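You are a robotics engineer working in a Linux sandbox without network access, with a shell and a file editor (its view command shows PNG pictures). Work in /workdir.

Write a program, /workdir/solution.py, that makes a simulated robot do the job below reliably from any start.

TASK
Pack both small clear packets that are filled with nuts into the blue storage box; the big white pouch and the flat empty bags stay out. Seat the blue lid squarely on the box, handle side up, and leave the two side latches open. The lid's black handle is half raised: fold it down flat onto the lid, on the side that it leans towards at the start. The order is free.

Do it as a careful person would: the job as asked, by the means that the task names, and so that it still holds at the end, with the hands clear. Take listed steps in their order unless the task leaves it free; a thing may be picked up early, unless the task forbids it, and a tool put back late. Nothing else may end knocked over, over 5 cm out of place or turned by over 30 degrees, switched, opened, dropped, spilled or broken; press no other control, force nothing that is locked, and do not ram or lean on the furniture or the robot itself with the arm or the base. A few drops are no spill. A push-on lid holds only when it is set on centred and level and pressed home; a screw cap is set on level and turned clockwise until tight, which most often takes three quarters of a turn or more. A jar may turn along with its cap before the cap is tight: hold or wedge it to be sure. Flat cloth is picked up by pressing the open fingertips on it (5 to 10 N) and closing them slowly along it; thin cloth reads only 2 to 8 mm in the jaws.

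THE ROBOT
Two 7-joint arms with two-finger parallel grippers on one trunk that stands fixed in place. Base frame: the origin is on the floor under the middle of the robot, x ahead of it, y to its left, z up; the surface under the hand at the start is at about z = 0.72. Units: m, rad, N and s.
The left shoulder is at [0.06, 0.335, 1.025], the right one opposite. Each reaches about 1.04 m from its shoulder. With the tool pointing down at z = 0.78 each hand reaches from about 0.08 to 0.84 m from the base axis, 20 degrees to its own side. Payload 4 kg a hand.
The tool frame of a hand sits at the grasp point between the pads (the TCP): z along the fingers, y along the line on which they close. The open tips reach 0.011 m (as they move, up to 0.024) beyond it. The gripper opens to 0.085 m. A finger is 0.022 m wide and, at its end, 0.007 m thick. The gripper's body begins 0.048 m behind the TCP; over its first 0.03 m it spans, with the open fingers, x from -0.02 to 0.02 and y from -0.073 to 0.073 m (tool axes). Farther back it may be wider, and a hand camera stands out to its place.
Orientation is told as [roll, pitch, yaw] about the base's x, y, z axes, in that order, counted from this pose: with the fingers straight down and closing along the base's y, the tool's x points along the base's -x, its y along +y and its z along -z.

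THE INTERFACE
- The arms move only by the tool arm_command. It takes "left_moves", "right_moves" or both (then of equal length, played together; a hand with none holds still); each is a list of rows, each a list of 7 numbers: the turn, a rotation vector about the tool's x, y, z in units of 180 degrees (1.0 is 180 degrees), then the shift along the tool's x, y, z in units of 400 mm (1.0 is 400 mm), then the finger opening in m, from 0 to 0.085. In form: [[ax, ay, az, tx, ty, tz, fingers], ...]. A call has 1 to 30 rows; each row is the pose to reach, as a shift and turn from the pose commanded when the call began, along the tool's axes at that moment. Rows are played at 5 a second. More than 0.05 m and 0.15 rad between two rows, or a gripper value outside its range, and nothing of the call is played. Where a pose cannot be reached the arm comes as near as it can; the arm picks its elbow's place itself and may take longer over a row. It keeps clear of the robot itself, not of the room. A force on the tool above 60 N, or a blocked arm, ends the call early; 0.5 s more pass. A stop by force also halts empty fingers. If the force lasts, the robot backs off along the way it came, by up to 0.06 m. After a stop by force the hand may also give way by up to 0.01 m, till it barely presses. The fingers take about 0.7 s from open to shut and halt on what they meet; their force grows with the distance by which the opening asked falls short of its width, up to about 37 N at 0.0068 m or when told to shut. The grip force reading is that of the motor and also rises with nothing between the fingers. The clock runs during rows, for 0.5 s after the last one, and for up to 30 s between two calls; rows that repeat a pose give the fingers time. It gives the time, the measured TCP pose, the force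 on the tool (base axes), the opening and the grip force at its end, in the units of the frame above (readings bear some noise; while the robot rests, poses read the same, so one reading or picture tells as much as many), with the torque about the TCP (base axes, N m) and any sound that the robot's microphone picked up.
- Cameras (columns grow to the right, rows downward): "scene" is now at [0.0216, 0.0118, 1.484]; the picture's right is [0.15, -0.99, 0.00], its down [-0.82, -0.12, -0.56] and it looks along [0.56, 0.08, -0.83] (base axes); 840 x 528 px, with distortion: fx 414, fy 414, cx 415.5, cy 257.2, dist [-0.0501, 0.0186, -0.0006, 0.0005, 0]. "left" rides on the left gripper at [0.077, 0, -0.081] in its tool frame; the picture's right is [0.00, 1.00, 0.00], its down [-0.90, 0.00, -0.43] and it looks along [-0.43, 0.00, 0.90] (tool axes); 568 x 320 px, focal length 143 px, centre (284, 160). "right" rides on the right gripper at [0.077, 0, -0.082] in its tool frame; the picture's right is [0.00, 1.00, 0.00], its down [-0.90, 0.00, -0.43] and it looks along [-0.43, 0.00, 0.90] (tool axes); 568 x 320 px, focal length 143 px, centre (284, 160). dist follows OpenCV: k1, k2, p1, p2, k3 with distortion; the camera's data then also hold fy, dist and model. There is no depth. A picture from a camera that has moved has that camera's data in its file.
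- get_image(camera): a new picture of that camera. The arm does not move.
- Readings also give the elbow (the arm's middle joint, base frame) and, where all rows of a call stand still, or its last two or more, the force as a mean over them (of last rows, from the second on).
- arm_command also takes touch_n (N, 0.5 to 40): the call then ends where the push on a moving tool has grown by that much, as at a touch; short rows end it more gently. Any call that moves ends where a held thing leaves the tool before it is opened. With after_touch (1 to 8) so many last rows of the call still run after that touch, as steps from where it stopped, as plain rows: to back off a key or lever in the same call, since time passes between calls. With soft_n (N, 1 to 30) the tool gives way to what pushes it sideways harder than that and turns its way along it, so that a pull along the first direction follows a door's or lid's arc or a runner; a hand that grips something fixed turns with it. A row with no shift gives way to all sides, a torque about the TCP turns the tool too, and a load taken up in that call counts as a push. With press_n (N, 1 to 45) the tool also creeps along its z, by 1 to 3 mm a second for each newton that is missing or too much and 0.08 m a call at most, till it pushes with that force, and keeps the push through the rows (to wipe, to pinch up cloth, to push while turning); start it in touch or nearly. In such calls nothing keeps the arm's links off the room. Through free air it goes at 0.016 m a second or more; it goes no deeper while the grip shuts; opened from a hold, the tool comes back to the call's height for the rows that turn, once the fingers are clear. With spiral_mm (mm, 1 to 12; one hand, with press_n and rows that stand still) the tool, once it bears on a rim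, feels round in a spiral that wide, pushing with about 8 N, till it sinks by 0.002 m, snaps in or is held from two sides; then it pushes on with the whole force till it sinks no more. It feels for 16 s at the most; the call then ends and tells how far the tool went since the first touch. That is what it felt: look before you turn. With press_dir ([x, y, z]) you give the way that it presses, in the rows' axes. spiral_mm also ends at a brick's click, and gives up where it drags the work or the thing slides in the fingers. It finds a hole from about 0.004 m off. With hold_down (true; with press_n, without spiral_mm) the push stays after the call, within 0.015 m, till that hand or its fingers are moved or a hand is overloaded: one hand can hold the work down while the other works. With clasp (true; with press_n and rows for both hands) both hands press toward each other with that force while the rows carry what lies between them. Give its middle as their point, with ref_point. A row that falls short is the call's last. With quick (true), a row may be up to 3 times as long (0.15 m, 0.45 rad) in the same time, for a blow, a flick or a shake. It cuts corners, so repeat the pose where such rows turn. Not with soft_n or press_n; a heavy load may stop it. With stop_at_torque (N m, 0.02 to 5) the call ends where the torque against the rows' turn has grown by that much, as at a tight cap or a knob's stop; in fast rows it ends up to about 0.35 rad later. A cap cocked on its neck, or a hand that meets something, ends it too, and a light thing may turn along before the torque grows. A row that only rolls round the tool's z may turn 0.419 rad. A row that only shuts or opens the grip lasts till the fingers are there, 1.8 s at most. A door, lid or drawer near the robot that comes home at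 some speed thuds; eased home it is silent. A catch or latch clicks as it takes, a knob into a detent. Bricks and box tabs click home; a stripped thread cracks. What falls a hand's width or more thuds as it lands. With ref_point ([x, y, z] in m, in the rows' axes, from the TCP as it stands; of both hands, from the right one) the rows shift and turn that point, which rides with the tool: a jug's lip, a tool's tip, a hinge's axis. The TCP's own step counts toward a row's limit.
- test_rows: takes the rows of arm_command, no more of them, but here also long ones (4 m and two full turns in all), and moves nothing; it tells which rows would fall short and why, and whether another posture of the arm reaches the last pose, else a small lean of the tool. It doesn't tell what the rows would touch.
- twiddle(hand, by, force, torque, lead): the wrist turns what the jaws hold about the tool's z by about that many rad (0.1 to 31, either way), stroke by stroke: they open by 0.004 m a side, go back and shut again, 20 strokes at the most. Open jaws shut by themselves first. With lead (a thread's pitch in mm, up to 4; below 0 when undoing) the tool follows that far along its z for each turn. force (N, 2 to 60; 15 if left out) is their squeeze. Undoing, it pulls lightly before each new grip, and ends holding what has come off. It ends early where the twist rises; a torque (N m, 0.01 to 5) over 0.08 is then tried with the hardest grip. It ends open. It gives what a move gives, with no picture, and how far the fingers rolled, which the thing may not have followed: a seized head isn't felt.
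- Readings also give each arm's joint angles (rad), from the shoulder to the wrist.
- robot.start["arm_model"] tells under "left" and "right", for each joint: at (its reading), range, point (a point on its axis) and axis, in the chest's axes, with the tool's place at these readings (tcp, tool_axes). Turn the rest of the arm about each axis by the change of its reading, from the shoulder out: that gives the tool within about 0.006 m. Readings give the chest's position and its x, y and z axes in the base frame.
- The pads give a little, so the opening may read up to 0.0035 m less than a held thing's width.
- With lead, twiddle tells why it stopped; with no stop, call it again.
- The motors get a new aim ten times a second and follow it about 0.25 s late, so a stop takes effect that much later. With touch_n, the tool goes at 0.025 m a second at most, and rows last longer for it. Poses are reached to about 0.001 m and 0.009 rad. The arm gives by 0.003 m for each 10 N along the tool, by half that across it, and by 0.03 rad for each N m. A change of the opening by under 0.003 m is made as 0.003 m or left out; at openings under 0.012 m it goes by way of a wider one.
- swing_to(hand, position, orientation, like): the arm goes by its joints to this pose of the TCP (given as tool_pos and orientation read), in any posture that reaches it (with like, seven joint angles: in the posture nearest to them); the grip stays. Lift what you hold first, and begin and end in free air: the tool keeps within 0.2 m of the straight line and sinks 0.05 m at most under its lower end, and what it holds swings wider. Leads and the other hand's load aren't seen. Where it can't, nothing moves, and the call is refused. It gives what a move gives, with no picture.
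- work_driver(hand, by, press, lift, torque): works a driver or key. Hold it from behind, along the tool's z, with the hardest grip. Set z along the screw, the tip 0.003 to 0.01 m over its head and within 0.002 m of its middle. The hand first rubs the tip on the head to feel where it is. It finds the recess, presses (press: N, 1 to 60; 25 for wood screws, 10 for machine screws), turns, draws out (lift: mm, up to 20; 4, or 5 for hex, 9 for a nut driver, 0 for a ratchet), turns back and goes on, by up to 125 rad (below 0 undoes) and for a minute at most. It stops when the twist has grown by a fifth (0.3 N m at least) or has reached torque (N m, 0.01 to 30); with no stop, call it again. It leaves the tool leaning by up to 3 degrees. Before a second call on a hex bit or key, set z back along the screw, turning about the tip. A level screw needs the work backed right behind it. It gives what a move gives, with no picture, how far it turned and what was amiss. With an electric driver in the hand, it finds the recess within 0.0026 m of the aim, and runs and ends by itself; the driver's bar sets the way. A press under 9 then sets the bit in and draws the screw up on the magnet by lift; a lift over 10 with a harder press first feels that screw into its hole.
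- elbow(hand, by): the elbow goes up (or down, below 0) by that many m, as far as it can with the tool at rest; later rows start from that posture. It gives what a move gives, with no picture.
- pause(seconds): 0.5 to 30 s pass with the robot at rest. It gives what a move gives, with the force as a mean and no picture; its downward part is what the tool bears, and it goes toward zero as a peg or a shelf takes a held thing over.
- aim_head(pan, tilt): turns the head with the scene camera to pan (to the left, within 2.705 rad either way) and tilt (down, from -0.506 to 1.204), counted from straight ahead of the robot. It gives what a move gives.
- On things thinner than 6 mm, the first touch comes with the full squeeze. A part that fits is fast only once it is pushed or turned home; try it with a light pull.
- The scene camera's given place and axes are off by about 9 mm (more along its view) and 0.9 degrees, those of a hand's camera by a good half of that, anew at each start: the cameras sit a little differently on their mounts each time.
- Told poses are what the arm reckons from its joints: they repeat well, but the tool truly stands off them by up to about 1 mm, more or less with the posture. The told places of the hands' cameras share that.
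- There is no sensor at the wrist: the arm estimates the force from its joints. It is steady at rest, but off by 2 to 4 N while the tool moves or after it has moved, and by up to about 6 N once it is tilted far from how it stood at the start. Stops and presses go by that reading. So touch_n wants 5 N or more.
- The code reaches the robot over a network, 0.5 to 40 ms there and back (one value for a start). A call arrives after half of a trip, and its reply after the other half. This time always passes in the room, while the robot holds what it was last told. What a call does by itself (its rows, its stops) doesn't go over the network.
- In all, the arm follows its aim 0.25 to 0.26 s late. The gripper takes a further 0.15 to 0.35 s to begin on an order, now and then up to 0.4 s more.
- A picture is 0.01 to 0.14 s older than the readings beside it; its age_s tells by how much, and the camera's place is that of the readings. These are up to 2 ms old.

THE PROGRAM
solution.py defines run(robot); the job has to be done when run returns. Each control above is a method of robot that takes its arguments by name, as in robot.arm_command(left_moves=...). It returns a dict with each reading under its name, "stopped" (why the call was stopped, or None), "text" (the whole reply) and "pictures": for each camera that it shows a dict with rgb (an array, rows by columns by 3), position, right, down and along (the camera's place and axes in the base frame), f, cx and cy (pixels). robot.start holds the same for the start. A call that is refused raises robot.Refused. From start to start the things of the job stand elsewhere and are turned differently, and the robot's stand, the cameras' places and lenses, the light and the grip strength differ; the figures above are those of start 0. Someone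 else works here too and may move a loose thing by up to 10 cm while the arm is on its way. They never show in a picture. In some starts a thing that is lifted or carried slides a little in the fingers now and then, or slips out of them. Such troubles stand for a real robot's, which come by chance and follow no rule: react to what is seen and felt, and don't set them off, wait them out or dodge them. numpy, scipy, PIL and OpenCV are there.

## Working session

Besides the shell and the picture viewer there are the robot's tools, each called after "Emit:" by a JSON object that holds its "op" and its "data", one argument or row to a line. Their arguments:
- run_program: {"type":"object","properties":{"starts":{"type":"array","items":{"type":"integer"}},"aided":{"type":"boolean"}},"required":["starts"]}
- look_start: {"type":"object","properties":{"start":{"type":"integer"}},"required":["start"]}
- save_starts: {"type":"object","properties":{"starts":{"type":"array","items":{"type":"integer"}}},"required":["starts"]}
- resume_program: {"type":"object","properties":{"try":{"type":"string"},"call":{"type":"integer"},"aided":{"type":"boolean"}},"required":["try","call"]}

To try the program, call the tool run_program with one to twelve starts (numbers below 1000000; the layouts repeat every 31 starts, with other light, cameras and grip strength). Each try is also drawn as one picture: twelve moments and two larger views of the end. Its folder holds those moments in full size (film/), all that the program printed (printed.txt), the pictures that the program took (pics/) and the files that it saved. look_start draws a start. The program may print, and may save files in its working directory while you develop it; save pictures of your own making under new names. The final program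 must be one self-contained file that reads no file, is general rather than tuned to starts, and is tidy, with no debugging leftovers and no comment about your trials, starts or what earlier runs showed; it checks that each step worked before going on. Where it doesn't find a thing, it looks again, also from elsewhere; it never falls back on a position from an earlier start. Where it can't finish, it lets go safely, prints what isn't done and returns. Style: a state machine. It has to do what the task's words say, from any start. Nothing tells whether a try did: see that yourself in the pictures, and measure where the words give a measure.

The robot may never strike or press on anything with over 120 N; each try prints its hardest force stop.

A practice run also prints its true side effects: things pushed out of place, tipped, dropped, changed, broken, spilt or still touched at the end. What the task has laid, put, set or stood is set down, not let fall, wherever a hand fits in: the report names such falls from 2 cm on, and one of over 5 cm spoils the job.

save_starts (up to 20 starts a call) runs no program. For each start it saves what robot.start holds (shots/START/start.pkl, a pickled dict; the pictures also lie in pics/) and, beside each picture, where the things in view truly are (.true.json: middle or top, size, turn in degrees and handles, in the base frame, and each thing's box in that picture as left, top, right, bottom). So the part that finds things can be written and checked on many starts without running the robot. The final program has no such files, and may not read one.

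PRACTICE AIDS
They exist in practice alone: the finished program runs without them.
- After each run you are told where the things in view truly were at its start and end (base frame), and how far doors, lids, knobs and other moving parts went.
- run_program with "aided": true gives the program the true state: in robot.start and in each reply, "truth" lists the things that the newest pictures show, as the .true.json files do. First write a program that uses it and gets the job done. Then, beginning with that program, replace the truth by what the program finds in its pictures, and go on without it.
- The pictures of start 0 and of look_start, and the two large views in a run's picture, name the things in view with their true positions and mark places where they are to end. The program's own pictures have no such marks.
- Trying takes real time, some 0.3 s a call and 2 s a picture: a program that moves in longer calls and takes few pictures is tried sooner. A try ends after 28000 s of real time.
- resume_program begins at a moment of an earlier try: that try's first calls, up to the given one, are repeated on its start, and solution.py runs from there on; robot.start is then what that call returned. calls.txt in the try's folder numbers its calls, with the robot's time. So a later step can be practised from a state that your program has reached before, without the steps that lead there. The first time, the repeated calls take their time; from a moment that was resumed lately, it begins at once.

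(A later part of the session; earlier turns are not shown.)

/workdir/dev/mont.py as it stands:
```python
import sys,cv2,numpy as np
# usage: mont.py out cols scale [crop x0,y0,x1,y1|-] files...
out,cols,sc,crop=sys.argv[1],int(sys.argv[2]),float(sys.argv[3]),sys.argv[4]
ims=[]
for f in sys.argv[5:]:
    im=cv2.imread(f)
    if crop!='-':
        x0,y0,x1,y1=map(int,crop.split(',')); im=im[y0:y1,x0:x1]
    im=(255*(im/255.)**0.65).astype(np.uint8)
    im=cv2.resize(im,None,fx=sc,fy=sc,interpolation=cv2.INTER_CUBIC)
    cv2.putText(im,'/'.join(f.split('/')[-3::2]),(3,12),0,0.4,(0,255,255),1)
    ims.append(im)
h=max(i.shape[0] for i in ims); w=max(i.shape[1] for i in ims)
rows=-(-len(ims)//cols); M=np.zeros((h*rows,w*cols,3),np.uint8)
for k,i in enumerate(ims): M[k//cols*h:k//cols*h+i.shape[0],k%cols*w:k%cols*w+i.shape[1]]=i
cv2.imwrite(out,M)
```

Emit:
{"op": "run_program", "data": {
  "starts": [24],
  "aided": true
}}

```text
start 24: the program ran to its end; ended at 54 s after 53 calls; force stops 0; side effects: none; picture: runs/006_start24/film.png
truly, at the start (base frame, m): nut packet middle [0.601, 0.139, 0.75], turned -90.0 degrees; storage box middle [0.751, 0.139, 0.78], turned -90.0 degrees; nut packet middle [0.315, 0.118, 0.73], turned -92.0 degrees; storage box lid middle [0.7, -0.21, 0.731], turned -97.0 degrees; storage box handle middle [0.716, -0.212, 0.759], turned to 54.8 degrees (shut 0.0, open 180.0); clear tub middle [0.601, 0.139, 0.747], turned -90.0 degrees; small zip bag middle [0.522, 0.334, 0.722]; right box latch middle [0.751, 0.005, 0.82], turned to 80.0 degrees (shut 0.0, open 80.0); left box latch middle [0.751, 0.272, 0.82], turned to 80.0 degrees (shut 0.0, open 80.0); small zip bag middle [0.535, -0.148, 0.722];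 spoon middle [0.646, 0.32, 0.769], turned 94.0 degrees
truly, at the end (base frame, m): nut packet middle [0.603, 0.14, 0.736]; storage box middle [0.751, 0.139, 0.78], turned -90.0 degrees; nut packet middle [0.312, 0.108, 0.733]; storage box lid middle [0.7, -0.21, 0.731], turned -97.0 degrees; storage box handle middle [0.716, -0.212, 0.759], turned to 54.8 degrees (shut 0.0, open 180.0); right box latch middle [0.751, 0.005, 0.82], turned to 80.0 degrees (shut 0.0, open 80.0); left box latch middle [0.751, 0.272, 0.82], turned to 80.0 degrees (shut 0.0, open 80.0); clear tub middle [0.601, 0.139, 0.747], turned -90.0 degrees; small zip bag middle [0.774, 0.332, 0.722]; small zip bag middle [0.775, 0.342, 0.725]; spoon middle [0.646, 0.32, 0.769], turned 94.0 degrees; bowl middle [0.644, 0.353, 0.756], turned -90.0 degrees; small zip bag middle [0.532, -0.368, 0.722]; kitchen scale tare button middle [0.624, -0.515, 0.739], slid to -0.0 (shut 0.0, open 0.002); flour scoop middle [0.55, -0.63, 0.736], turned -86.0 degrees; small zip bag middle [0.53, -0.258, 0.722]
truly, parts that move: storage box handle turns from 0 (shut) to 180 (open) degrees: 54.8 at the start, 54.8 to 54.8 on the way, 54.8 at the end; right box latch turns from 0 (shut) to 80 (open) degrees: 80 at the start, 80 to 80 on the way, 80 at the end; left box latch turns from 0 (shut) to 80 (open) degrees: 80 at the start, 80 to 80 on the way, 80 at the end; kitchen scale tare button slides from 0 (shut) to 2 (open) mm: -0 at the start, -0 to -0 on the way, -0 at the end
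 0.107, 0.74], [0.644, 0.171, 0.739], [0.558, 0.173, 0.736], [0.557, 0.11, 0.739]]
    T nut packet [0.312, 0.108, 0.733] 0.749 [[0.355, 0.078, 0.728], [0.354, 0.14, 0.732], [0.27, 0.139, 0.733], [0.27, 0.075, 0.73]]
    T clear tub [0.601, 0.139, 0.747]  
left t 43.8 p [0.6001 0.1394 0.8284] err 0.0015 0.0028 F [-1.7, 1.4, -0.7] w 0.0205 0.0 q [0.098, 0.883, -0.464, 1.311, 0.407, 1.04, 2.52] None
    T nut packet [0.603, 0.14, 0.736] 0.746 [[0.645, 0.107, 0.74], [0.644, 0.171, 0.739], [0.558, 0.173, 0.736], [0.557, 0.11, 0.74]]
    T nut packet [0.312, 0.108, 0.733] 0.749 [[0.355, 0.078, 0.728], [0.354, 0.14, 0.732], [0.27, 0.139, 0.733], [0.27, 0.075, 0.73]]
    T clear tub [0.601, 0.139, 0.747]  
left t 45.5 p [0.601  0.139  0.9082] err 0.0010 0.0020 F [0.5, 3.3, -2.2] w 0.0205 0.0 q [0.087, 0.796, -0.503, 1.21, 0.37, 1.225, 2.553] None
left t 46.8 p [0.7641 0.1381 0.8886] err 0.0019 0.0077 F [1.4, 1.2, 0.8] w 0.0205 0.0 q [0.166, 1.072, -0.438, 0.674, 0.473, 1.276, 2.684] None
    T nut packet [0.603, 0.14, 0.736] 0.747 [[0.645, 0.107, 0.741], [0.644, 0.171, 0.739], [0.558, 0.173, 0.736], [0.557, 0.11, 0.74]]
    T nut packet [0.312, 0.108, 0.733] 0.749 [[0.355, 0.078, 0.728], [0.354, 0.14, 0.732], [0.27, 0.139, 0.733], [0.27, 0.075, 0.73]]
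    T clear tub [0.601, 0.139, 0.747]  
left t 48.2 p [0.7639 0.1388 0.7994] err 0.0013 0.0047 F [-1.3, 2.8, -1.3] w 0.0205 0.1 q [0.199, 1.306, -0.436, 0.403, 0.445, 1.422, 2.77] None
left t 51.6 p [0.7644 0.1383 0.7501] err 0.0009 0.0047 F [-0.8, 2.5, -0.7] w 0.0205 0.1 q [0.194, 1.358, -0.428, 0.445, 0.449, 1.333, 2.758] None
    T nut packet [0.603, 0.14, 0.736] 0.747 [[0.645, 0.107, 0.741], [0.644, 0.171, 0.739], [0.558, 0.173, 0.736], [0.557, 0.11, 0.74]]
    T nut packet [0.312, 0.108, 0.733] 0.749 [[0.355, 0.078, 0.728], [0.354, 0.14, 0.732], [0.27, 0.139, 0.733], [0.27, 0.075, 0.73]]
    T clear tub [0.601, 0.139, 0.747]  
left t 53.0 p [0.7643 0.1383 0.7499] err 0.0010 0.0047 F [-0.2, 2.9, -0.5] w 0.07 0.0 q [0.194, 1.358, -0.428, 0.445, 0.449, 1.333, 2.758] None
left t 54.3 p [0.7642 0.1382 0.8996] err 0.0012 0.0040 F [0.1, 1.0, -3.1] w 0.07 0.1 q [0.171, 1.058, -0.428, 0.668, 0.463, 1.285, 2.69] None
    T nut packet [0.603, 0.14, 0.736] 0.747 [[0.645, 0.107, 0.741], [0.644, 0.171, 0.739], [0.558, 0.173, 0.736], [0.557, 0.11, 0.74]]
    T nut packet [0.312, 0.108, 0.733] 0.749 [[0.355, 0.078, 0.728], [0.354, 0.14, 0.732], [0.27, 0.139, 0.733], [0.27, 0.075, 0.73]]
    T clear tub [0.601, 0.139, 0.747]
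```

```bash
cd /workdir; sed -e 's/ q \[[^]]*\]//; s/stopped in row.*/STOP/; s/ \[\[.*//' runs/006_start24/printed.txt | grep -v "clear tub" | cut -c1-130 | sed -n 3,50p; P=runs/006_start24/pics; python3 dev/mont.py pics/a.png 5 1.4 164,60,404,260 $(ls $P/*_left.png | sed -n '2,11p')
```

```text
left t 6.4 p [0.3142 0.1175 0.7438] err 0.0010 0.0028 F [-1.1, 2.4, -1.1] w 0.0853 0.1 None
==  0.05
left t 11.9 p [0.3151 0.1179 0.7439] err 0.0002 0.0028 F [-2.5, 0.7, -0.8] w 0.0505 0.4 None
left t 12.7 p [0.3149 0.1185 0.7619] err 0.0005 0.0020 F [-0.4, 0.6, -4.0] w 0.0505 0.5 None
    T nut packet [0.601, 0.139, 0.75]  
    T nut packet [0.315, 0.118, 0.746] 0.756
left t 13.4 p [0.3153 0.1185 0.7438] err 0.0006 0.0028 F [-1.3, 0.5, -2.6] w 0.0505 0.9 None
==  0.04
left t 14.7 p [0.3154 0.1185 0.7441] err 0.0006 0.0028 F [-1.5, 0.6, -2.6] w 0.0385 1.4 None
left t 15.4 p [0.3145 0.1174 0.7617] err 0.0008 0.0020 F [-1.1, 0.0, -3.0] w 0.038 0.9 None
    T nut packet [0.601, 0.139, 0.75]  
    T nut packet [0.315, 0.118, 0.747] 0.759
left t 16.2 p [0.3151 0.1176 0.744 ] err 0.0004 0.0036 F [-0.5, 0.7, -2.0] w 0.0385 0.9 None
==  0.032
left t 17.3 p [0.3156 0.1173 0.7454] err 0.0017 0.0041 F [-1.1, -2.0, 0.9] w 0.0288 2.2 None
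left t 18.0 p [0.3144 0.1178 0.7617] err 0.0007 0.0028 F [-2.5, 0.7, -0.8] w 0.0285 1.1 None
    T nut packet [0.601, 0.139, 0.75]  
    T nut packet [0.314, 0.117, 0.746] 0.762
left t 18.8 p [0.3151 0.1171 0.7456] err 0.0018 0.0030 F [-2.0, 0.9, 2.2] w 0.0288 1.4 None
==  0.025
left t 20.4 p [0.3156 0.1172 0.7458] err 0.0021 0.0040 F [-2.6, 0.0, 1.3] w 0.0245 2.5 None
left t 21.1 p [0.3146 0.1183 0.7619] err 0.0005 0.0054 F [-3.2, 1.3, -2.0] w 0.024 0.9 None
    T nut packet [0.601, 0.139, 0.75]  
    T nut packet [0.314, 0.118, 0.746] 0.763
left t 21.8 p [0.3153 0.1181 0.7458] err 0.0018 0.0050 F [-0.2, 1.9, 5.0] w 0.0245 1.4 None
left t 24.0 p [0.3151 0.1182 0.746 ] err 0.0020 0.0054 F [-0.9, 2.3, -0.8] w 0.0853 0.1 None
left t 24.9 p [0.3148 0.118  0.8041] err 0.0002 0.0050 F [-2.4, 0.1, -2.3] w 0.0853 0.1 None
left t 25.8 p [0.3142 0.1178 0.744 ] err 0.0008 0.0071 F [-0.7, 0.9, -0.5] w 0.0853 0.1 None
==  0.018
left t 27.4 p [0.3141 0.1184 0.7454] err 0.0017 0.0054 F [-0.9, 1.8, 2.2] w 0.018 2.0 None
left t 28.1 p [0.3146 0.1185 0.7618] err 0.0007 0.0054 F [0.2, 0.7, -1.6] w 0.018 0.7 None
    T nut packet [0.601, 0.139, 0.75]  
    T nut packet [0.312, 0.118, 0.748] 0.766
left t 28.8 p [0.3152 0.1183 0.7448] err 0.0009 0.0062 F [-0.9, 1.1, -1.2] w 0.018 1.8 None
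==  0.012
left t 30.4 p [0.3153 0.1183 0.7444] err 0.0006 0.0062 F [-0.7, 0.2, 0.0] w 0.0092 2.5 None
left t 31.1 p [0.3147 0.1184 0.7624] err 0.0006 0.0058 F [1.6, 2.2, -2.0] w 0.0088 2.6 None
    T nut packet [0.601, 0.139, 0.75]  
    T nut packet [0.312, 0.117, 0.749] 0.767
left t 31.9 p [0.3151 0.1183 0.7443] err 0.0004 0.0057 F [0.4, 2.1, -1.1] w 0.0088 2.1 None
left t 33.4 p [0.3149 0.1182 0.7435] err 0.0005 0.0041 F [-1.6, 1.0, -0.8] w 0.0853 0.1 None
left t 34.5 p [0.3143 0.118  0.8643] err 0.0008 0.0036 F [0.4, 2.1, -2.0] w 0.0853 0.1 None
== tub
left t 36.6 p [0.601  0.1392 0.8594] err 0.0006 0.0054 F [-0.1, 2.5, -0.4] w 0.0853 0.1 None
left t 37.5 p [0.6016 0.1389 0.7805] err 0.0008 0.0036 F [0.1, 1.3, -1.7] w 0.0853 0.1 None
left t 39.5 p [0.6015 0.1395 0.7569] err 0.0369 0.0036 F [0.1, 0.0, -0.8] w 0.0853 0.1 STOP
    T nut packet [0.601, 0.139, 0.75]  
    T nut packet [0.312, 0.108, 0.733] 0.749
```

View /workdir/pics/a.png

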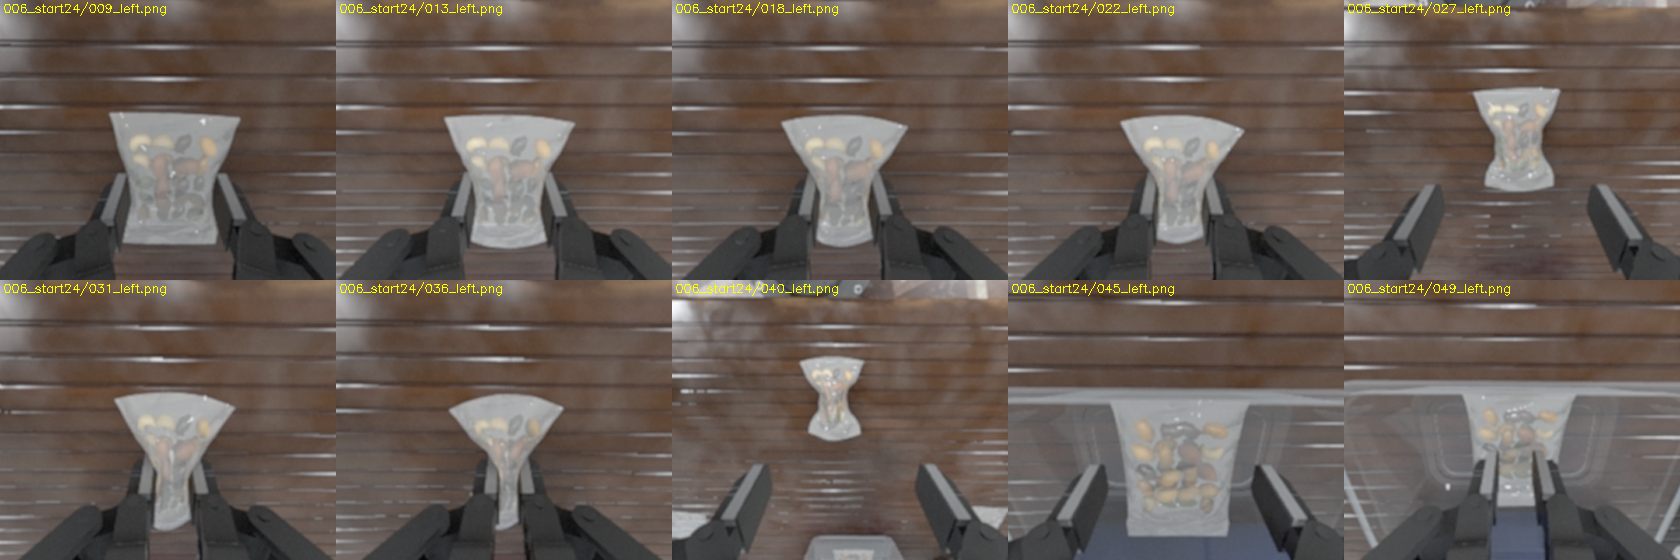

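```bash
mkdir -p /workdir/src && cd /workdir && cat > src/10_geometry.py <<'E'
import itertools
from collections import namedtuple

import cv2
import numpy as np
from scipy import ndimage
from scipy.spatial.transform import Rotation

# ---------------------------------------------------------------- geometry
# A pose is a 4 x 4 matrix in the base frame.  Units: m, rad, N.

TABLE_Z = 0.72
UP = np.array([0.0, 0.0, 1.0])
TOOL_DOWN = np.diag([-1.0, 1.0, -1.0])


def unit(v):
    return np.asarray(v, float) / np.linalg.norm(v, axis=-1, keepdims=True)


def rot(vector):
    return cv2.Rodrigues(np.asarray(vector, float))[0]


def rotvec(matrix):
    return Rotation.from_matrix(matrix).as_rotvec()


def wrap(angle, period=2 * np.pi):
    return (angle + period / 2) % period - period / 2


def pose(position, axes=np.eye(3)):
    T = np.eye(4)
    T[:3, :3], T[:3, 3] = axes, position
    return T


def flat_pose(x, y, z, yaw):
    return pose([x, y, z], rot(yaw * UP))


def inverse(T):
    return pose(-T[:3, :3].T @ T[:3, 3], T[:3, :3].T)


def apply(T, points):
    return np.asarray(points, float) @ T[:3, :3].T + T[:3, 3]


def shifted(T, shift):
    """T moved along the base's axes."""
    return pose(T[:3, 3] + shift, T[:3, :3])


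def at_height(T, z):
    return shifted(T, (z - T[2, 3]) * UP)


def nudged(T, step):
    """T moved and turned along its own axes."""
    return T @ pose(step[:3], rot(step[3:]))


def yaw_of(T):
    return np.arctan2(T[1, 0], T[0, 0])


def tilt_of(T):
    return np.arccos(min(1.0, abs(T[2, 2])))


def gap(A, B):
    """Distance and angle between two poses."""
    return np.linalg.norm(A[:3, 3] - B[:3, 3]), np.linalg.norm(rotvec(A[:3, :3].T @ B[:3, :3]))


def heading(azimuth):
    return np.array([np.cos(azimuth), np.sin(azimuth)])


def tool_axes(yaw, lean=(0.0, 0.0)):
    """Fingers down, turned by yaw, then leant to point along the level vector lean (rad)."""
    return rot([lean[1], -lean[0], 0.0]) @ rot(yaw * UP) @ TOOL_DOWN


def yaw_and_lean(T):
    """The inverse of tool_axes."""
    z = T[:3, 2]
    lean = z[:2] / max(np.hypot(*z[:2]), 1e-9) * np.arccos(np.clip(-z[2], -1, 1))
    return yaw_of(rot([-lean[1], lean[0], 0.0]) @ T[:3, :3] @ TOOL_DOWN), lean


def outline_distance(x, y, half_x, half_y, radius):
    """Signed distance from a rounded rectangle, negative inside."""
    a, b = np.abs(x) - half_x + radius, np.abs(y) - half_y + radius
    return np.hypot(np.maximum(a, 0), np.maximum(b, 0)) + np.minimum(np.maximum(a, b), 0) - radius


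def outline(half_x, half_y, radius, z, per_side=28, per_corner=4):
    """Points round a rounded rectangle at height z, and their outward normals."""
    points, normals = [], []
    corners = [np.array([sx * (half_x - radius), sy * (half_y - radius)])
               for sx, sy in ((1, -1), (1, 1), (-1, 1), (-1, -1))]
    for side in range(4):
        a, b = corners[side], corners[(side + 1) % 4]
        spots = [(a + (b - a) * t, side) for t in np.linspace(0, 1, per_side)]
        spots += [(b, side + (k + 1) / (per_corner + 1)) for k in range(per_corner)]
        for centre, quarter in spots:
            normal = heading(quarter * np.pi / 2)
            points.append([*(centre + radius * normal), z])
            normals.append([*normal, 0.0])
    return np.array(points), np.array(normals)


E
cat > src/20_hand.py <<'E'
# ---------------------------------------------------------------- arms

class Trouble(Exception):
    """A step did not go as planned."""


class Hand:
    """One arm: its readings, its reach and its moves."""

    ROLL_STOP = -0.25        # roll at which the last joint has its stop
    PARK = (0.33, 0.47, 1.02)

    def __init__(self, rig, side):
        self.rig, self.side = rig, side
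        self.sign = 1 if side == "left" else -1
        model = rig.robot.start["arm_model"][side]
        points = np.array(model["point"])
        self.shoulder = points[1] + rig.robot.start["chest position"]
        self.length = np.linalg.norm(points[3] - points[1]) + np.linalg.norm(points[5] - points[3])
        self.wrist_to_tcp = np.linalg.norm(points[5] - model["tcp"])
        self.opening = 0.085

    def reading(self, name):
        return self.rig.last[f"{self.side}_{name}"]

    @property
    def tool(self):
        turn = Rotation.from_euler("xyz", self.reading("orientation")).as_matrix()
        return pose(self.reading("tool_pos"), turn @ TOOL_DOWN)

    def slack(self, T):
        """How much farther the wrist could stretch at the pose T."""
        return self.length - np.linalg.norm(T[:3, 3] - self.wrist_to_tcp * T[:3, 2] - self.shoulder)

    def bearing(self, position):
        return np.arctan2(position[1] - self.shoulder[1], position[0] - self.shoulder[0])

    def roll(self, T):
        """The tool's turn from the wrist's stop, 0 to 2 pi; near pi the camera is on the far side."""
        bearing = self.bearing(T[:3, 3] - self.wrist_to_tcp * T[:3, 2])
        return (self.sign * (yaw_and_lean(T)[0] - bearing) - self.ROLL_STOP) % (2 * np.pi)

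    def roll_room(self, T):
        return np.pi - abs(self.roll(T) - np.pi)

    def turn(self, A, B):
        """The change of yaw from A to B that does not pass the wrist's stop."""
        short = wrap(yaw_and_lean(B)[0] - yaw_and_lean(A)[0])
        return short + 2 * np.pi * round((self.sign * (self.roll(B) - self.roll(A)) - short) / (2 * np.pi))

    def between(self, A, B, stride, level=False):
        """Poses from A to B; with level the hand turns about the vertical, so its load stays level."""
        (yaw, lean_a), lean_b = yaw_and_lean(A), yaw_and_lean(B)[1]
        distance, angle = gap(A, B)
        turn = self.turn(A, B) if angle > 0.3 else wrap(yaw_and_lean(B)[0] - yaw)
        spin = turn if level else 0.0
        lean_b = rot(-spin * UP)[:2, :2] @ lean_b
        sweep = np.hypot(turn, np.linalg.norm(lean_b - lean_a))
        count = int(np.ceil(max(distance / stride, sweep / min(0.125, 5 * stride), 1)))
        return [pose(A[:3, 3] + t * (B[:3, 3] - A[:3, 3]),
                     rot(t * spin * UP) @ tool_axes(yaw + t * (turn - spin), lean_a + t * (lean_b - lean_a)))
                for t in np.arange(1, count + 1) / count]

    def route(self, goals, stride=0.04, level=False):
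        poses = [self.tool]
        for goal in goals:
            poses += self.between(poses[-1], goal, stride, level)
        return poses[1:]

    def rows(self, poses):
        start = inverse(self.tool)
        return {f"{self.side}_moves": [[*(rotvec(S[:3, :3]) / np.pi).tolist(), *(S[:3, 3] / 0.4).tolist(), self.opening]
                                       for S in (start @ T for T in poses)]}

    def play(self, poses, **options):
        """Runs through the poses; returns why the arm stopped early, or None."""
        for first in range(0, len(poses), 30):
            stopped = self.rig.call("arm_command", **self.rows(poses[first:first + 30]), **options)["stopped"]
            if stopped:
                return stopped
        return None

    def go(self, *goals, stride=0.04, level=False):
        """A move through free air, which has to arrive."""
        stopped = self.play(self.route(goals, stride, level))
        distance, angle = gap(self.tool, goals[-1])
        if stopped or distance > 0.015 or angle > 0.06:
            raise Trouble(f"the {self.side} hand did not arrive: {stopped or 'out of reach'}")

    def feel(self, *goals, force=6.0, stride=0.005):
        """A slow move that ends at a touch; returns why it ended early, or None."""
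        return self.play(self.route(goals, stride), touch_n=force)

    def grip(self, opening):
        self.opening = float(opening)
        self.rig.call("arm_command", **{f"{self.side}_moves": [[0.0] * 6 + [self.opening]] * 2})
        return self.reading("grip_width")

    def park_pose(self):
        position = np.array(self.PARK) * [1, self.sign, 1]
        return pose(position, tool_axes(self.bearing(position) + self.sign * 1.0))


class Rig:
    """The robot, with its newest readings."""

    def __init__(self, robot):
        self.robot, self.last = robot, robot.start
        self.hands = [Hand(self, "left"), Hand(self, "right")]

    def call(self, name, **arguments):
        try:
            reply = getattr(self.robot, name)(**arguments)
        except self.robot.Refused as refusal:
            raise Trouble(f"{name} was refused: {refusal}")
        if "left_tool_pos" in reply:
            self.last = reply
        return reply

    def picture(self, camera):
        return Picture(camera, self.call("get_image", camera=camera)["pictures"][camera])


E
cat > dev/ex5.py <<'E'
import pickle
def run(robot):
    rig=Rig(robot); L,R=rig.hands; n=[0]
    def pic(cam,tag):
        r=robot.get_image(camera=cam)
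        pickle.dump({'pic':r['pictures'][cam],'truth':r['truth'],'last':{k:v for k,v in rig.last.items() if k not in('pictures','truth')},'cam':cam},open('v%02d_%s_%s.pkl'%(n[0],cam,tag),'wb')); n[0]+=1
        t=r['truth']; return t['things'] if isinstance(t,dict) else t
    def view(h,target,height,roll,tag):
        b=h.bearing(target)
        for tilt in np.arange(0,1.2,0.05):
            A=tool_axes(b+h.sign*roll,tilt*heading(b))
            T=pose(np.array(target)+height*UP-0.04*A[:3,2],A)
            if h.slack(T)>0.02: break
        h.go(at_height(h.tool,max(h.tool[2,3],0.93)),at_height(T,max(0.93,T[2,3])),T); pic(h.side,tag)
    rig.call('aim_head',pan=0.0,tilt=0.85)
    for h in (L,R): h.go(h.park_pose())
    T=pic('scene','all')
    box=[t for t in T if t['name']=='storage box'][0]['centre']; lid=[t for t in T if t['name']=='storage box lid'][0]['centre']
    pk=[t['centre'] for t in T if t['name']=='nut packet']
    r=robot.test_rows(**L.rows([shifted(L.tool,[0.1,0,0]),shifted(L.tool,[0.9,0,0])])); print({k:v for k,v in r.items() if k not in('pictures','truth')})
    r=robot.test_rows(**L.rows([shifted(L.tool,[0.1,0,0])])); print({k:v for k,v in r.items() if k not in('pictures','truth')})
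    for p in pk:
        view(L,p,0.10,np.pi if p[0]<0.55 else 0.3,'packet')
    view(L,box,0.13,np.pi,'box'); view(L,box,0.15,2.0,'box'); view(L,np.array(box)-[0.15,-0.05,0],0.13,0.5,'box')
    L.go(at_height(L.tool,1.0),L.park_pose())
    view(R,lid,0.11,np.pi,'lid'); view(R,lid,0.09,2.0,'lid'); view(R,lid,0.13,4.2,'lid')
    view(R,np.array(box)-[0.08,0.05,0],0.15,np.pi,'box')
    pic('scene','arm')
E
cat src/10_geometry.py src/20_hand.py dev/ex5.py > solution.py
```

```text
(no output)
```

Emit:
{"op": "run_program", "data": {
  "starts": [1,4,5,17,29,13],
  "aided": true
}}

```text
start 1: the program ran to its end; ended at 46 s after 26 calls; force stops 0; side effects: none; picture: runs/007_start1/film.png
truly, at the start (base frame, m): nut packet middle [0.601, 0.139, 0.75], turned -90.0 degrees; storage box middle [0.81, 0.096, 0.78], turned 98.0 degrees; nut packet middle [0.381, -0.014, 0.73], turned 172.0 degrees; storage box lid middle [0.934, -0.209, 0.73], turned 84.0 degrees; storage box handle middle [0.918, -0.207, 0.759], turned to 54.8 degrees (shut 0.0, open 180.0); clear tub middle [0.601, 0.139, 0.747], turned -90.0 degrees; small zip bag middle [0.522, 0.334, 0.722]; small zip bag middle [0.53, -0.258, 0.722]; small zip bag middle [0.535, -0.148, 0.722]
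truly, at the end (base frame, m): nut packet middle [0.601, 0.139, 0.75], turned -90.0 degrees; storage box middle [0.81, 0.096, 0.78], turned 98.0 degrees; nut packet middle [0.381, -0.014, 0.73], turned 172.0 degrees; storage box lid middle [0.934, -0.209, 0.73], turned 84.0 degrees; storage box handle middle [0.918, -0.207, 0.759], turned to 54.8 degrees (shut 0.0, open 180.0); left box latch middle [0.828, -0.036, 0.82], turned to 80.0 degrees (shut 0.0, open 80.0); right box latch middle [0.792, 0.228, 0.82], turned to 80.0 degrees (shut 0.0, open 80.0); clear tub middle [0.601, 0.139, 0.747], turned -90.0 degrees; small zip bag middle [0.535, -0.148, 0.722]; small zip bag middle [0.522, 0.334, 0.722]; spoon middle [0.646, 0.32, 0.769], turned 94.0 degrees; small zip bag middle [0.774, 0.332, 0.722]; bowl middle [0.644, 0.353, 0.756], turned -90.0 degrees; small zip bag middle [0.775, 0.342, 0.725]; torn zip bag middle [0.625, -0.258, 0.722]; small zip bag middle [0.53, -0.258, 0.722]
truly, parts that move: storage box handle turns from 0 (shut) to 180 (open) degrees: 54.8 at the start, 54.8 to 54.8 on the way, 54.8 at the end; kitchen scale tare button slides from 0 (shut) to 2 (open) mm: -0 at the start, -0 to -0 on the way, -0 at the end; right box latch turns from 0 (shut) to 80 (open) degrees: 80 at the start, 80 to 80 on the way, 80 at the end; left box latch turns from 0 (shut) to 80 (open) degrees: 80 at the start, 80 to 80 on the way, 80 at the end
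{'stopped': None, 'text': 'left hand would fall short: row 2 (row 2: joint 4 at its end (1 is at the shoulder); short by 0.515 m and 0.0 rad; no clear posture reaches the last pose from here)', 'left hand would fall short': 'row 2 (row 2: joint 4 at its end (1 is at the shoulder); short by 0.515 m and 0.0 rad; no clear posture reaches the last pose from here)'}
{'stopped': None, 'text': 'every row is in reach', 'every row is in reach': ''}

start 4: the program ran to its end; ended at 46 s after 26 calls; force stops 0; side effects: none; picture: runs/007_start4/film.png
truly, at the start (base frame, m): nut packet middle [0.651, 0.139, 0.75], turned -90.0 degrees; storage box middle [0.87, 0.103, 0.78], turned 180.0 degrees; nut packet middle [0.309, -0.066, 0.73], turned 151.0 degrees; storage box lid middle [0.83, -0.2, 0.731], turned 130.0 degrees; storage box handle middle [0.818, -0.21, 0.76], turned to 54.7 degrees (shut 0.0, open 180.0); small zip bag middle [0.58, -0.258, 0.722]; small zip bag middle [0.585, -0.148, 0.722]; small zip bag middle [0.582, -0.368, 0.722]; torn zip bag middle [0.675, -0.259, 0.722]; right box latch middle [0.736, 0.103, 0.82], turned to 80.0 degrees (shut 0.0, open 80.0); clear tub middle [0.651, 0.139, 0.747], turned -90.0 degrees
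truly, at the end (base frame, m): nut packet middle [0.651, 0.139, 0.75], turned -90.0 degrees; storage box middle [0.87, 0.103, 0.78], turned 180.0 degrees; nut packet middle [0.309, -0.066, 0.73], turned 151.0 degrees; storage box lid middle [0.83, -0.2, 0.731], turned 130.0 degrees; storage box handle middle [0.818, -0.21, 0.76], turned to 54.7 degrees (shut 0.0, open 180.0); right box latch middle [0.736, 0.103, 0.82], turned to 80.0 degrees (shut 0.0, open 80.0); clear tub middle [0.651, 0.139, 0.747], turned -90.0 degrees; left box latch middle [1.004, 0.103, 0.82], turned to 80.0 degrees (shut 0.0, open 80.0); small zip bag middle [0.585, -0.148, 0.722]; spoon middle [0.696, 0.32, 0.769], turned 94.0 degrees; small zip bag middle [0.824, 0.332, 0.722]; bowl middle [0.694, 0.353, 0.756], turned -90.0 degrees; small zip bag middle [0.825, 0.342, 0.725]; torn zip bag middle [0.675, -0.259, 0.722]; small zip bag middle [0.572, 0.334, 0.722]; small zip bag middle [0.58, -0.258, 0.722]
truly, parts that move: storage box handle turns from 0 (shut) to 180 (open) degrees: 54.7 at the start, 54.7 to 54.7 on the way, 54.7 at the end; right box latch turns from 0 (shut) to 80 (open) degrees: 80 at the start, 80 to 80 on the way, 80 at the end; kitchen scale tare button slides from 0 (shut) to 2 (open) mm: -0 at the start, -0 to -0 on the way, -0 at the end; left box latch turns from 0 (shut) to 80 (open) degrees: 80 at the start, 80 to 80 on the way, 80 at the end
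{'stopped': None, 'text': 'left hand would fall short: row 2 (row 2: joint 4 at its end (1 is at the shoulder); short by 0.515 m and 0.0 rad; no clear posture reaches the last pose from here)', 'left hand would fall short': 'row 2 (row 2: joint 4 at its end (1 is at the shoulder); short by 0.515 m and 0.0 rad; no clear posture reaches the last pose from here)'}
{'stopped': None, 'text': 'every row is in reach', 'every row is in reach': ''}

start 5: the program ran to its end; ended at 48 s after 26 calls; force stops 0; side effects: none; picture: runs/007_start5/film.png
truly, at the start (base frame, m): nut packet middle [0.651, 0.189, 0.75], turned -90.0 degrees; storage box middle [0.971, 0.128, 0.78], turned 177.0 degrees; nut packet middle [0.425, 0.001, 0.73], turned 106.0 degrees; storage box lid middle [0.98, -0.153, 0.73], turned -9.0 degrees; storage box handle middle [0.983, -0.138, 0.759], turned to 54.8 degrees (shut 0.0, open 180.0); small zip bag middle [0.58, -0.208, 0.722]
truly, at the end (base frame, m): nut packet middle [0.651, 0.189, 0.75], turned -90.0 degrees; storage box middle [0.971, 0.128, 0.78], turned 177.0 degrees; nut packet middle [0.425, 0.001, 0.73], turned 106.0 degrees; storage box lid middle [0.98, -0.153, 0.73], turned -9.0 degrees; storage box handle middle [0.983, -0.138, 0.759], turned to 54.8 degrees (shut 0.0, open 180.0); right box latch middle [0.838, 0.135, 0.82], turned to 80.0 degrees (shut 0.0, open 80.0); left box latch middle [1.104, 0.121, 0.82], turned to 80.0 degrees (shut 0.0, open 80.0); clear tub middle [0.651, 0.189, 0.747], turned -90.0 degrees; small zip bag middle [0.572, 0.384, 0.722]; small zip bag middle [0.824, 0.382, 0.722]; small zip bag middle [0.585, -0.098, 0.722]; small zip bag middle [0.825,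 0.392, 0.725]; torn zip bag middle [0.675, -0.208, 0.722]; spoon middle [0.696, 0.37, 0.769], turned 94.0 degrees; bowl middle [0.694, 0.403, 0.756], turned -90.0 degrees
truly, parts that move: storage box handle turns from 0 (shut) to 180 (open) degrees: 54.8 at the start, 54.8 to 54.8 on the way, 54.8 at the end; kitchen scale tare button slides from 0 (shut) to 2 (open) mm: -0 at the start, -0 to -0 on the way, -0 at the end; right box latch turns from 0 (shut) to 80 (open) degrees: 80 at the start, 80 to 80 on the way, 80 at the end; left box latch turns from 0 (shut) to 80 (open) degrees: 80 at the start, 80 to 80 on the way, 80 at the end
{'stopped': None, 'text': 'left hand would fall short: row 2 (row 2: joint 4 at its end (1 is at the shoulder); short by 0.516 m and 0.0 rad; no clear posture reaches the last pose from here)', 'left hand would fall short': 'row 2 (row 2: joint 4 at its end (1 is at the shoulder); short by 0.516 m and 0.0 rad; no clear posture reaches the last pose from here)'}
{'stopped': None, 'text': 'every row is in reach', 'every row is in reach': ''}

start 17: the program ran to its end; ended at 47 s after 26 calls; force stops 0; side effects: none; picture: runs/007_start17/film.png
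truly, at the start (base frame, m): nut packet middle [0.601, 0.139, 0.75], turned -90.0 degrees; storage box middle [0.904, 0.122, 0.78], turned -39.0 degrees; nut packet middle [0.428, 0.234, 0.73], turned -145.0 degrees; storage box lid middle [0.903, -0.193, 0.73], turned 107.0 degrees; storage box handle middle [0.888, -0.198, 0.759], turned to 54.8 degrees (shut 0.0, open 180.0); clear tub middle [0.601, 0.139, 0.747], turned -90.0 degrees; small zip bag middle [0.535, -0.148, 0.722]; small zip bag middle [0.522, 0.334, 0.722]; small zip bag middle [0.53, -0.258, 0.722]; spoon middle [0.646, 0.32, 0.769], turned 94.0 degrees; bowl middle [0.644, 0.353, 0.756], turned -90.0 degrees; torn zip bag middle [0.625, -0.258, 0.722]; small zip bag middle [0.532, -0.368, 0.722]; left box latch middle [0.8, 0.205, 0.82], turned to 80.0 degrees (shut 0.0, open 80.0)
truly, at the end (base frame, m): nut packet middle [0.601, 0.139, 0.75], turned -90.0 degrees; storage box middle [0.904, 0.122, 0.78], turned -39.0 degrees; nut packet middle [0.428, 0.234, 0.73], turned -145.0 degrees; storage box lid middle [0.903, -0.193, 0.73], turned 107.0 degrees; storage box handle middle [0.888, -0.198, 0.759], turned to 54.8 degrees (shut 0.0, open 180.0); left box latch middle [0.8, 0.205, 0.82], turned to 80.0 degrees (shut 0.0, open 80.0); right box latch middle [1.008, 0.038, 0.82], turned to 80.0 degrees (shut 0.0, open 80.0); clear tub middle [0.601, 0.139, 0.747], turned -90.0 degrees; small zip bag middle [0.774, 0.332, 0.722]; small zip bag middle [0.775, 0.342, 0.725]; small zip bag middle [0.522, 0.334, 0.722]; spoon middle [0.646, 0.32, 0.769], turned 94.0 degrees; bowl middle [0.644, 0.353, 0.756], turned -90.0 degrees; small zip bag middle [0.535, -0.148, 0.722]; torn zip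 bag middle [0.625, -0.258, 0.722]
truly, parts that move: storage box handle turns from 0 (shut) to 180 (open) degrees: 54.8 at the start, 54.8 to 54.8 on the way, 54.8 at the end; left box latch turns from 0 (shut) to 80 (open) degrees: 80 at the start, 80 to 80 on the way, 80 at the end; kitchen scale tare button slides from 0 (shut) to 2 (open) mm: -0 at the start, -0 to -0 on the way, -0 at the end; right box latch turns from 0 (shut) to 80 (open) degrees: 80 at the start, 80 to 80 on the way, 80 at the end
{'stopped': None, 'text': 'left hand would fall short: row 2 (row 2: joint 4 at its end (1 is at the shoulder); short by 0.515 m and 0.0 rad; no clear posture reaches the last pose from here)', 'left hand would fall short': 'row 2 (row 2: joint 4 at its end (1 is at the shoulder); short by 0.515 m and 0.0 rad; no clear posture reaches the last pose from here)'}
{'stopped': None, 'text': 'every row is in reach', 'every row is in reach': ''}

start 29: the program ran to its end; ended at 45 s after 26 calls; force stops 0; side effects: none; picture: runs/007_start29/film.png
truly, at the start (base frame, m): nut packet middle [0.601, 0.139, 0.75], turned -90.0 degrees; storage box middle [0.751, 0.139, 0.78], turned -90.0 degrees; nut packet middle [0.341, 0.245, 0.73], turned 36.0 degrees; storage box lid middle [0.755, -0.11, 0.73], turned 0.0 degrees; storage box handle middle [0.755, -0.094, 0.759], turned to 54.8 degrees (shut 0.0, open 180.0); small zip bag middle [0.535, -0.148, 0.722]; small zip bag middle [0.53, -0.258, 0.722]; torn zip bag middle [0.625, -0.258, 0.722]; small zip bag middle [0.532, -0.368, 0.722]
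truly, at the end (base frame, m): nut packet middle [0.601, 0.139, 0.75], turned -90.0 degrees; storage box middle [0.751, 0.139, 0.78], turned -90.0 degrees; nut packet middle [0.341, 0.245, 0.73], turned 36.0 degrees; storage box lid middle [0.755, -0.11, 0.73], turned 0.0 degrees; storage box handle middle [0.755, -0.094, 0.759], turned to 54.8 degrees (shut 0.0, open 180.0); right box latch middle [0.751, 0.005, 0.82], turned to 80.0 degrees (shut 0.0, open 80.0); clear tub middle [0.601, 0.139, 0.747], turned -90.0 degrees; left box latch middle [0.751, 0.272, 0.82], turned to 80.0 degrees (shut 0.0, open 80.0); spoon middle [0.646, 0.32, 0.769], turned 94.0 degrees; bowl middle [0.644, 0.353, 0.756], turned -90.0 degrees; small zip bag middle [0.535, -0.148, 0.722]; small zip bag middle [0.774, 0.332, 0.722]; small zip bag middle [0.775, 0.342, 0.725]; small zip bag middle [0.522, 0.334, 0.722]; torn zip bag middle [0.625, -0.258, 0.722]; small zip bag middle [0.53, -0.258, 0.722]
truly, parts that move: storage box handle turns from 0 (shut) to 180 (open) degrees: 54.8 at the start, 54.8 to 54.8 on the way, 54.8 at the end; kitchen scale tare button slides from 0 (shut) to 2 (open) mm: -0 at the start, -0 to -0 on the way, -0 at the end; right box latch turns from 0 (shut) to 80 (open) degrees: 80 at the start, 80 to 80 on the way, 80 at the end; left box latch turns from 0 (shut) to 80 (open) degrees: 80 at the start, 80 to 80 on the way, 80 at the end
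{'stopped': None, 'text': 'left hand would fall short: row 2 (row 2: joint 4 at its end (1 is at the shoulder); short by 0.517 m and 0.0 rad; no clear posture reaches the last pose from here)', 'left hand would fall short': 'row 2 (row 2: joint 4 at its end (1 is at the shoulder); short by 0.517 m and 0.0 rad; no clear posture reaches the last pose from here)'}
{'stopped': None, 'text': 'every row is in reach', 'every row is in reach': ''}

start 13: the program ran to its end; ended at 44 s after 26 calls; force stops 0; side effects: none; picture: runs/007_start13/film.png
truly, at the start (base frame, m): nut packet middle [0.601, 0.239, 0.75], turned -90.0 degrees; storage box middle [0.751, 0.239, 0.78], turned -90.0 degrees; nut packet middle [0.475, 0.142, 0.73], turned 6.0 degrees; storage box lid middle [0.929, -0.07, 0.73], turned 140.0 degrees; storage box handle middle [0.919, -0.082, 0.759], turned to 54.8 degrees (shut 0.0, open 180.0); small zip bag middle [0.53, -0.158, 0.722]; small zip bag middle [0.535, -0.048, 0.722]; small zip bag middle [0.532, -0.268, 0.722]; torn zip bag middle [0.625, -0.158, 0.722]; clear tub middle [0.601, 0.239, 0.747], turned -90.0 degrees; small zip bag middle [0.522, 0.434, 0.722]; left box latch middle [0.751, 0.372, 0.82], turned to 80.0 degrees (shut 0.0, open 80.0); spoon middle [0.646, 0.42, 0.769], turned 94.0 degrees; bowl middle [0.644, 0.453, 0.756], turned -90.0 degrees; right box latch middle [0.751, 0.105, 0.82], turned to 80.0 degrees (shut 0.0, open 80.0)
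truly, at the end (base frame, m): nut packet middle [0.601, 0.239, 0.75], turned -90.0 degrees; storage box middle [0.751, 0.239, 0.78], turned -90.0 degrees; nut packet middle [0.475, 0.142, 0.73], turned 6.0 degrees; storage box lid middle [0.929, -0.07, 0.73], turned 140.0 degrees; storage box handle middle [0.919, -0.082, 0.759], turned to 54.8 degrees (shut 0.0, open 180.0); right box latch middle [0.751, 0.105, 0.82], turned to 80.0 degrees (shut 0.0, open 80.0); clear tub middle [0.601, 0.239, 0.747], turned -90.0 degrees; left box latch middle [0.751, 0.372, 0.82], turned to 80.0 degrees (shut 0.0, open 80.0); spoon middle [0.646, 0.42, 0.769], turned 94.0 degrees; bowl middle [0.644, 0.453, 0.756], turned -90.0 degrees; small zip bag middle [0.522, 0.434, 0.722]; small zip bag middle [0.535, -0.048, 0.722]; small zip bag middle [0.774, 0.432, 0.722]; small zip bag middle [0.775, 0.442, 0.725]; torn zip bag middle [0.625, -0.158, 0.722]; small zip bag middle [0.53, -0.158, 0.722]
truly, parts that move: storage box handle turns from 0 (shut) to 180 (open) degrees: 54.8 at the start, 54.8 to 54.8 on the way, 54.8 at the end; left box latch turns from 0 (shut) to 80 (open) degrees: 80 at the start, 80 to 80 on the way, 80 at the end; right box latch turns from 0 (shut) to 80 (open) degrees: 80 at the start, 80 to 80 on the way, 80 at the end; kitchen scale tare button slides from 0 (shut) to 2 (open) mm: -0 at the start, -0 to -0 on the way, -0 at the end
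{'stopped': None, 'text': 'left hand would fall short: row 2 (row 2: joint 4 at its end (1 is at the shoulder); short by 0.515 m and 0.0 rad; no clear posture reaches the last pose from here)', 'left hand would fall short': 'row 2 (row 2: joint 4 at its end (1 is at the shoulder); short by 0.515 m and 0.0 rad; no clear posture reaches the last pose from here)'}
{'stopped': None, 'text': 'every row is in reach', 'every row is in reach': ''}
```

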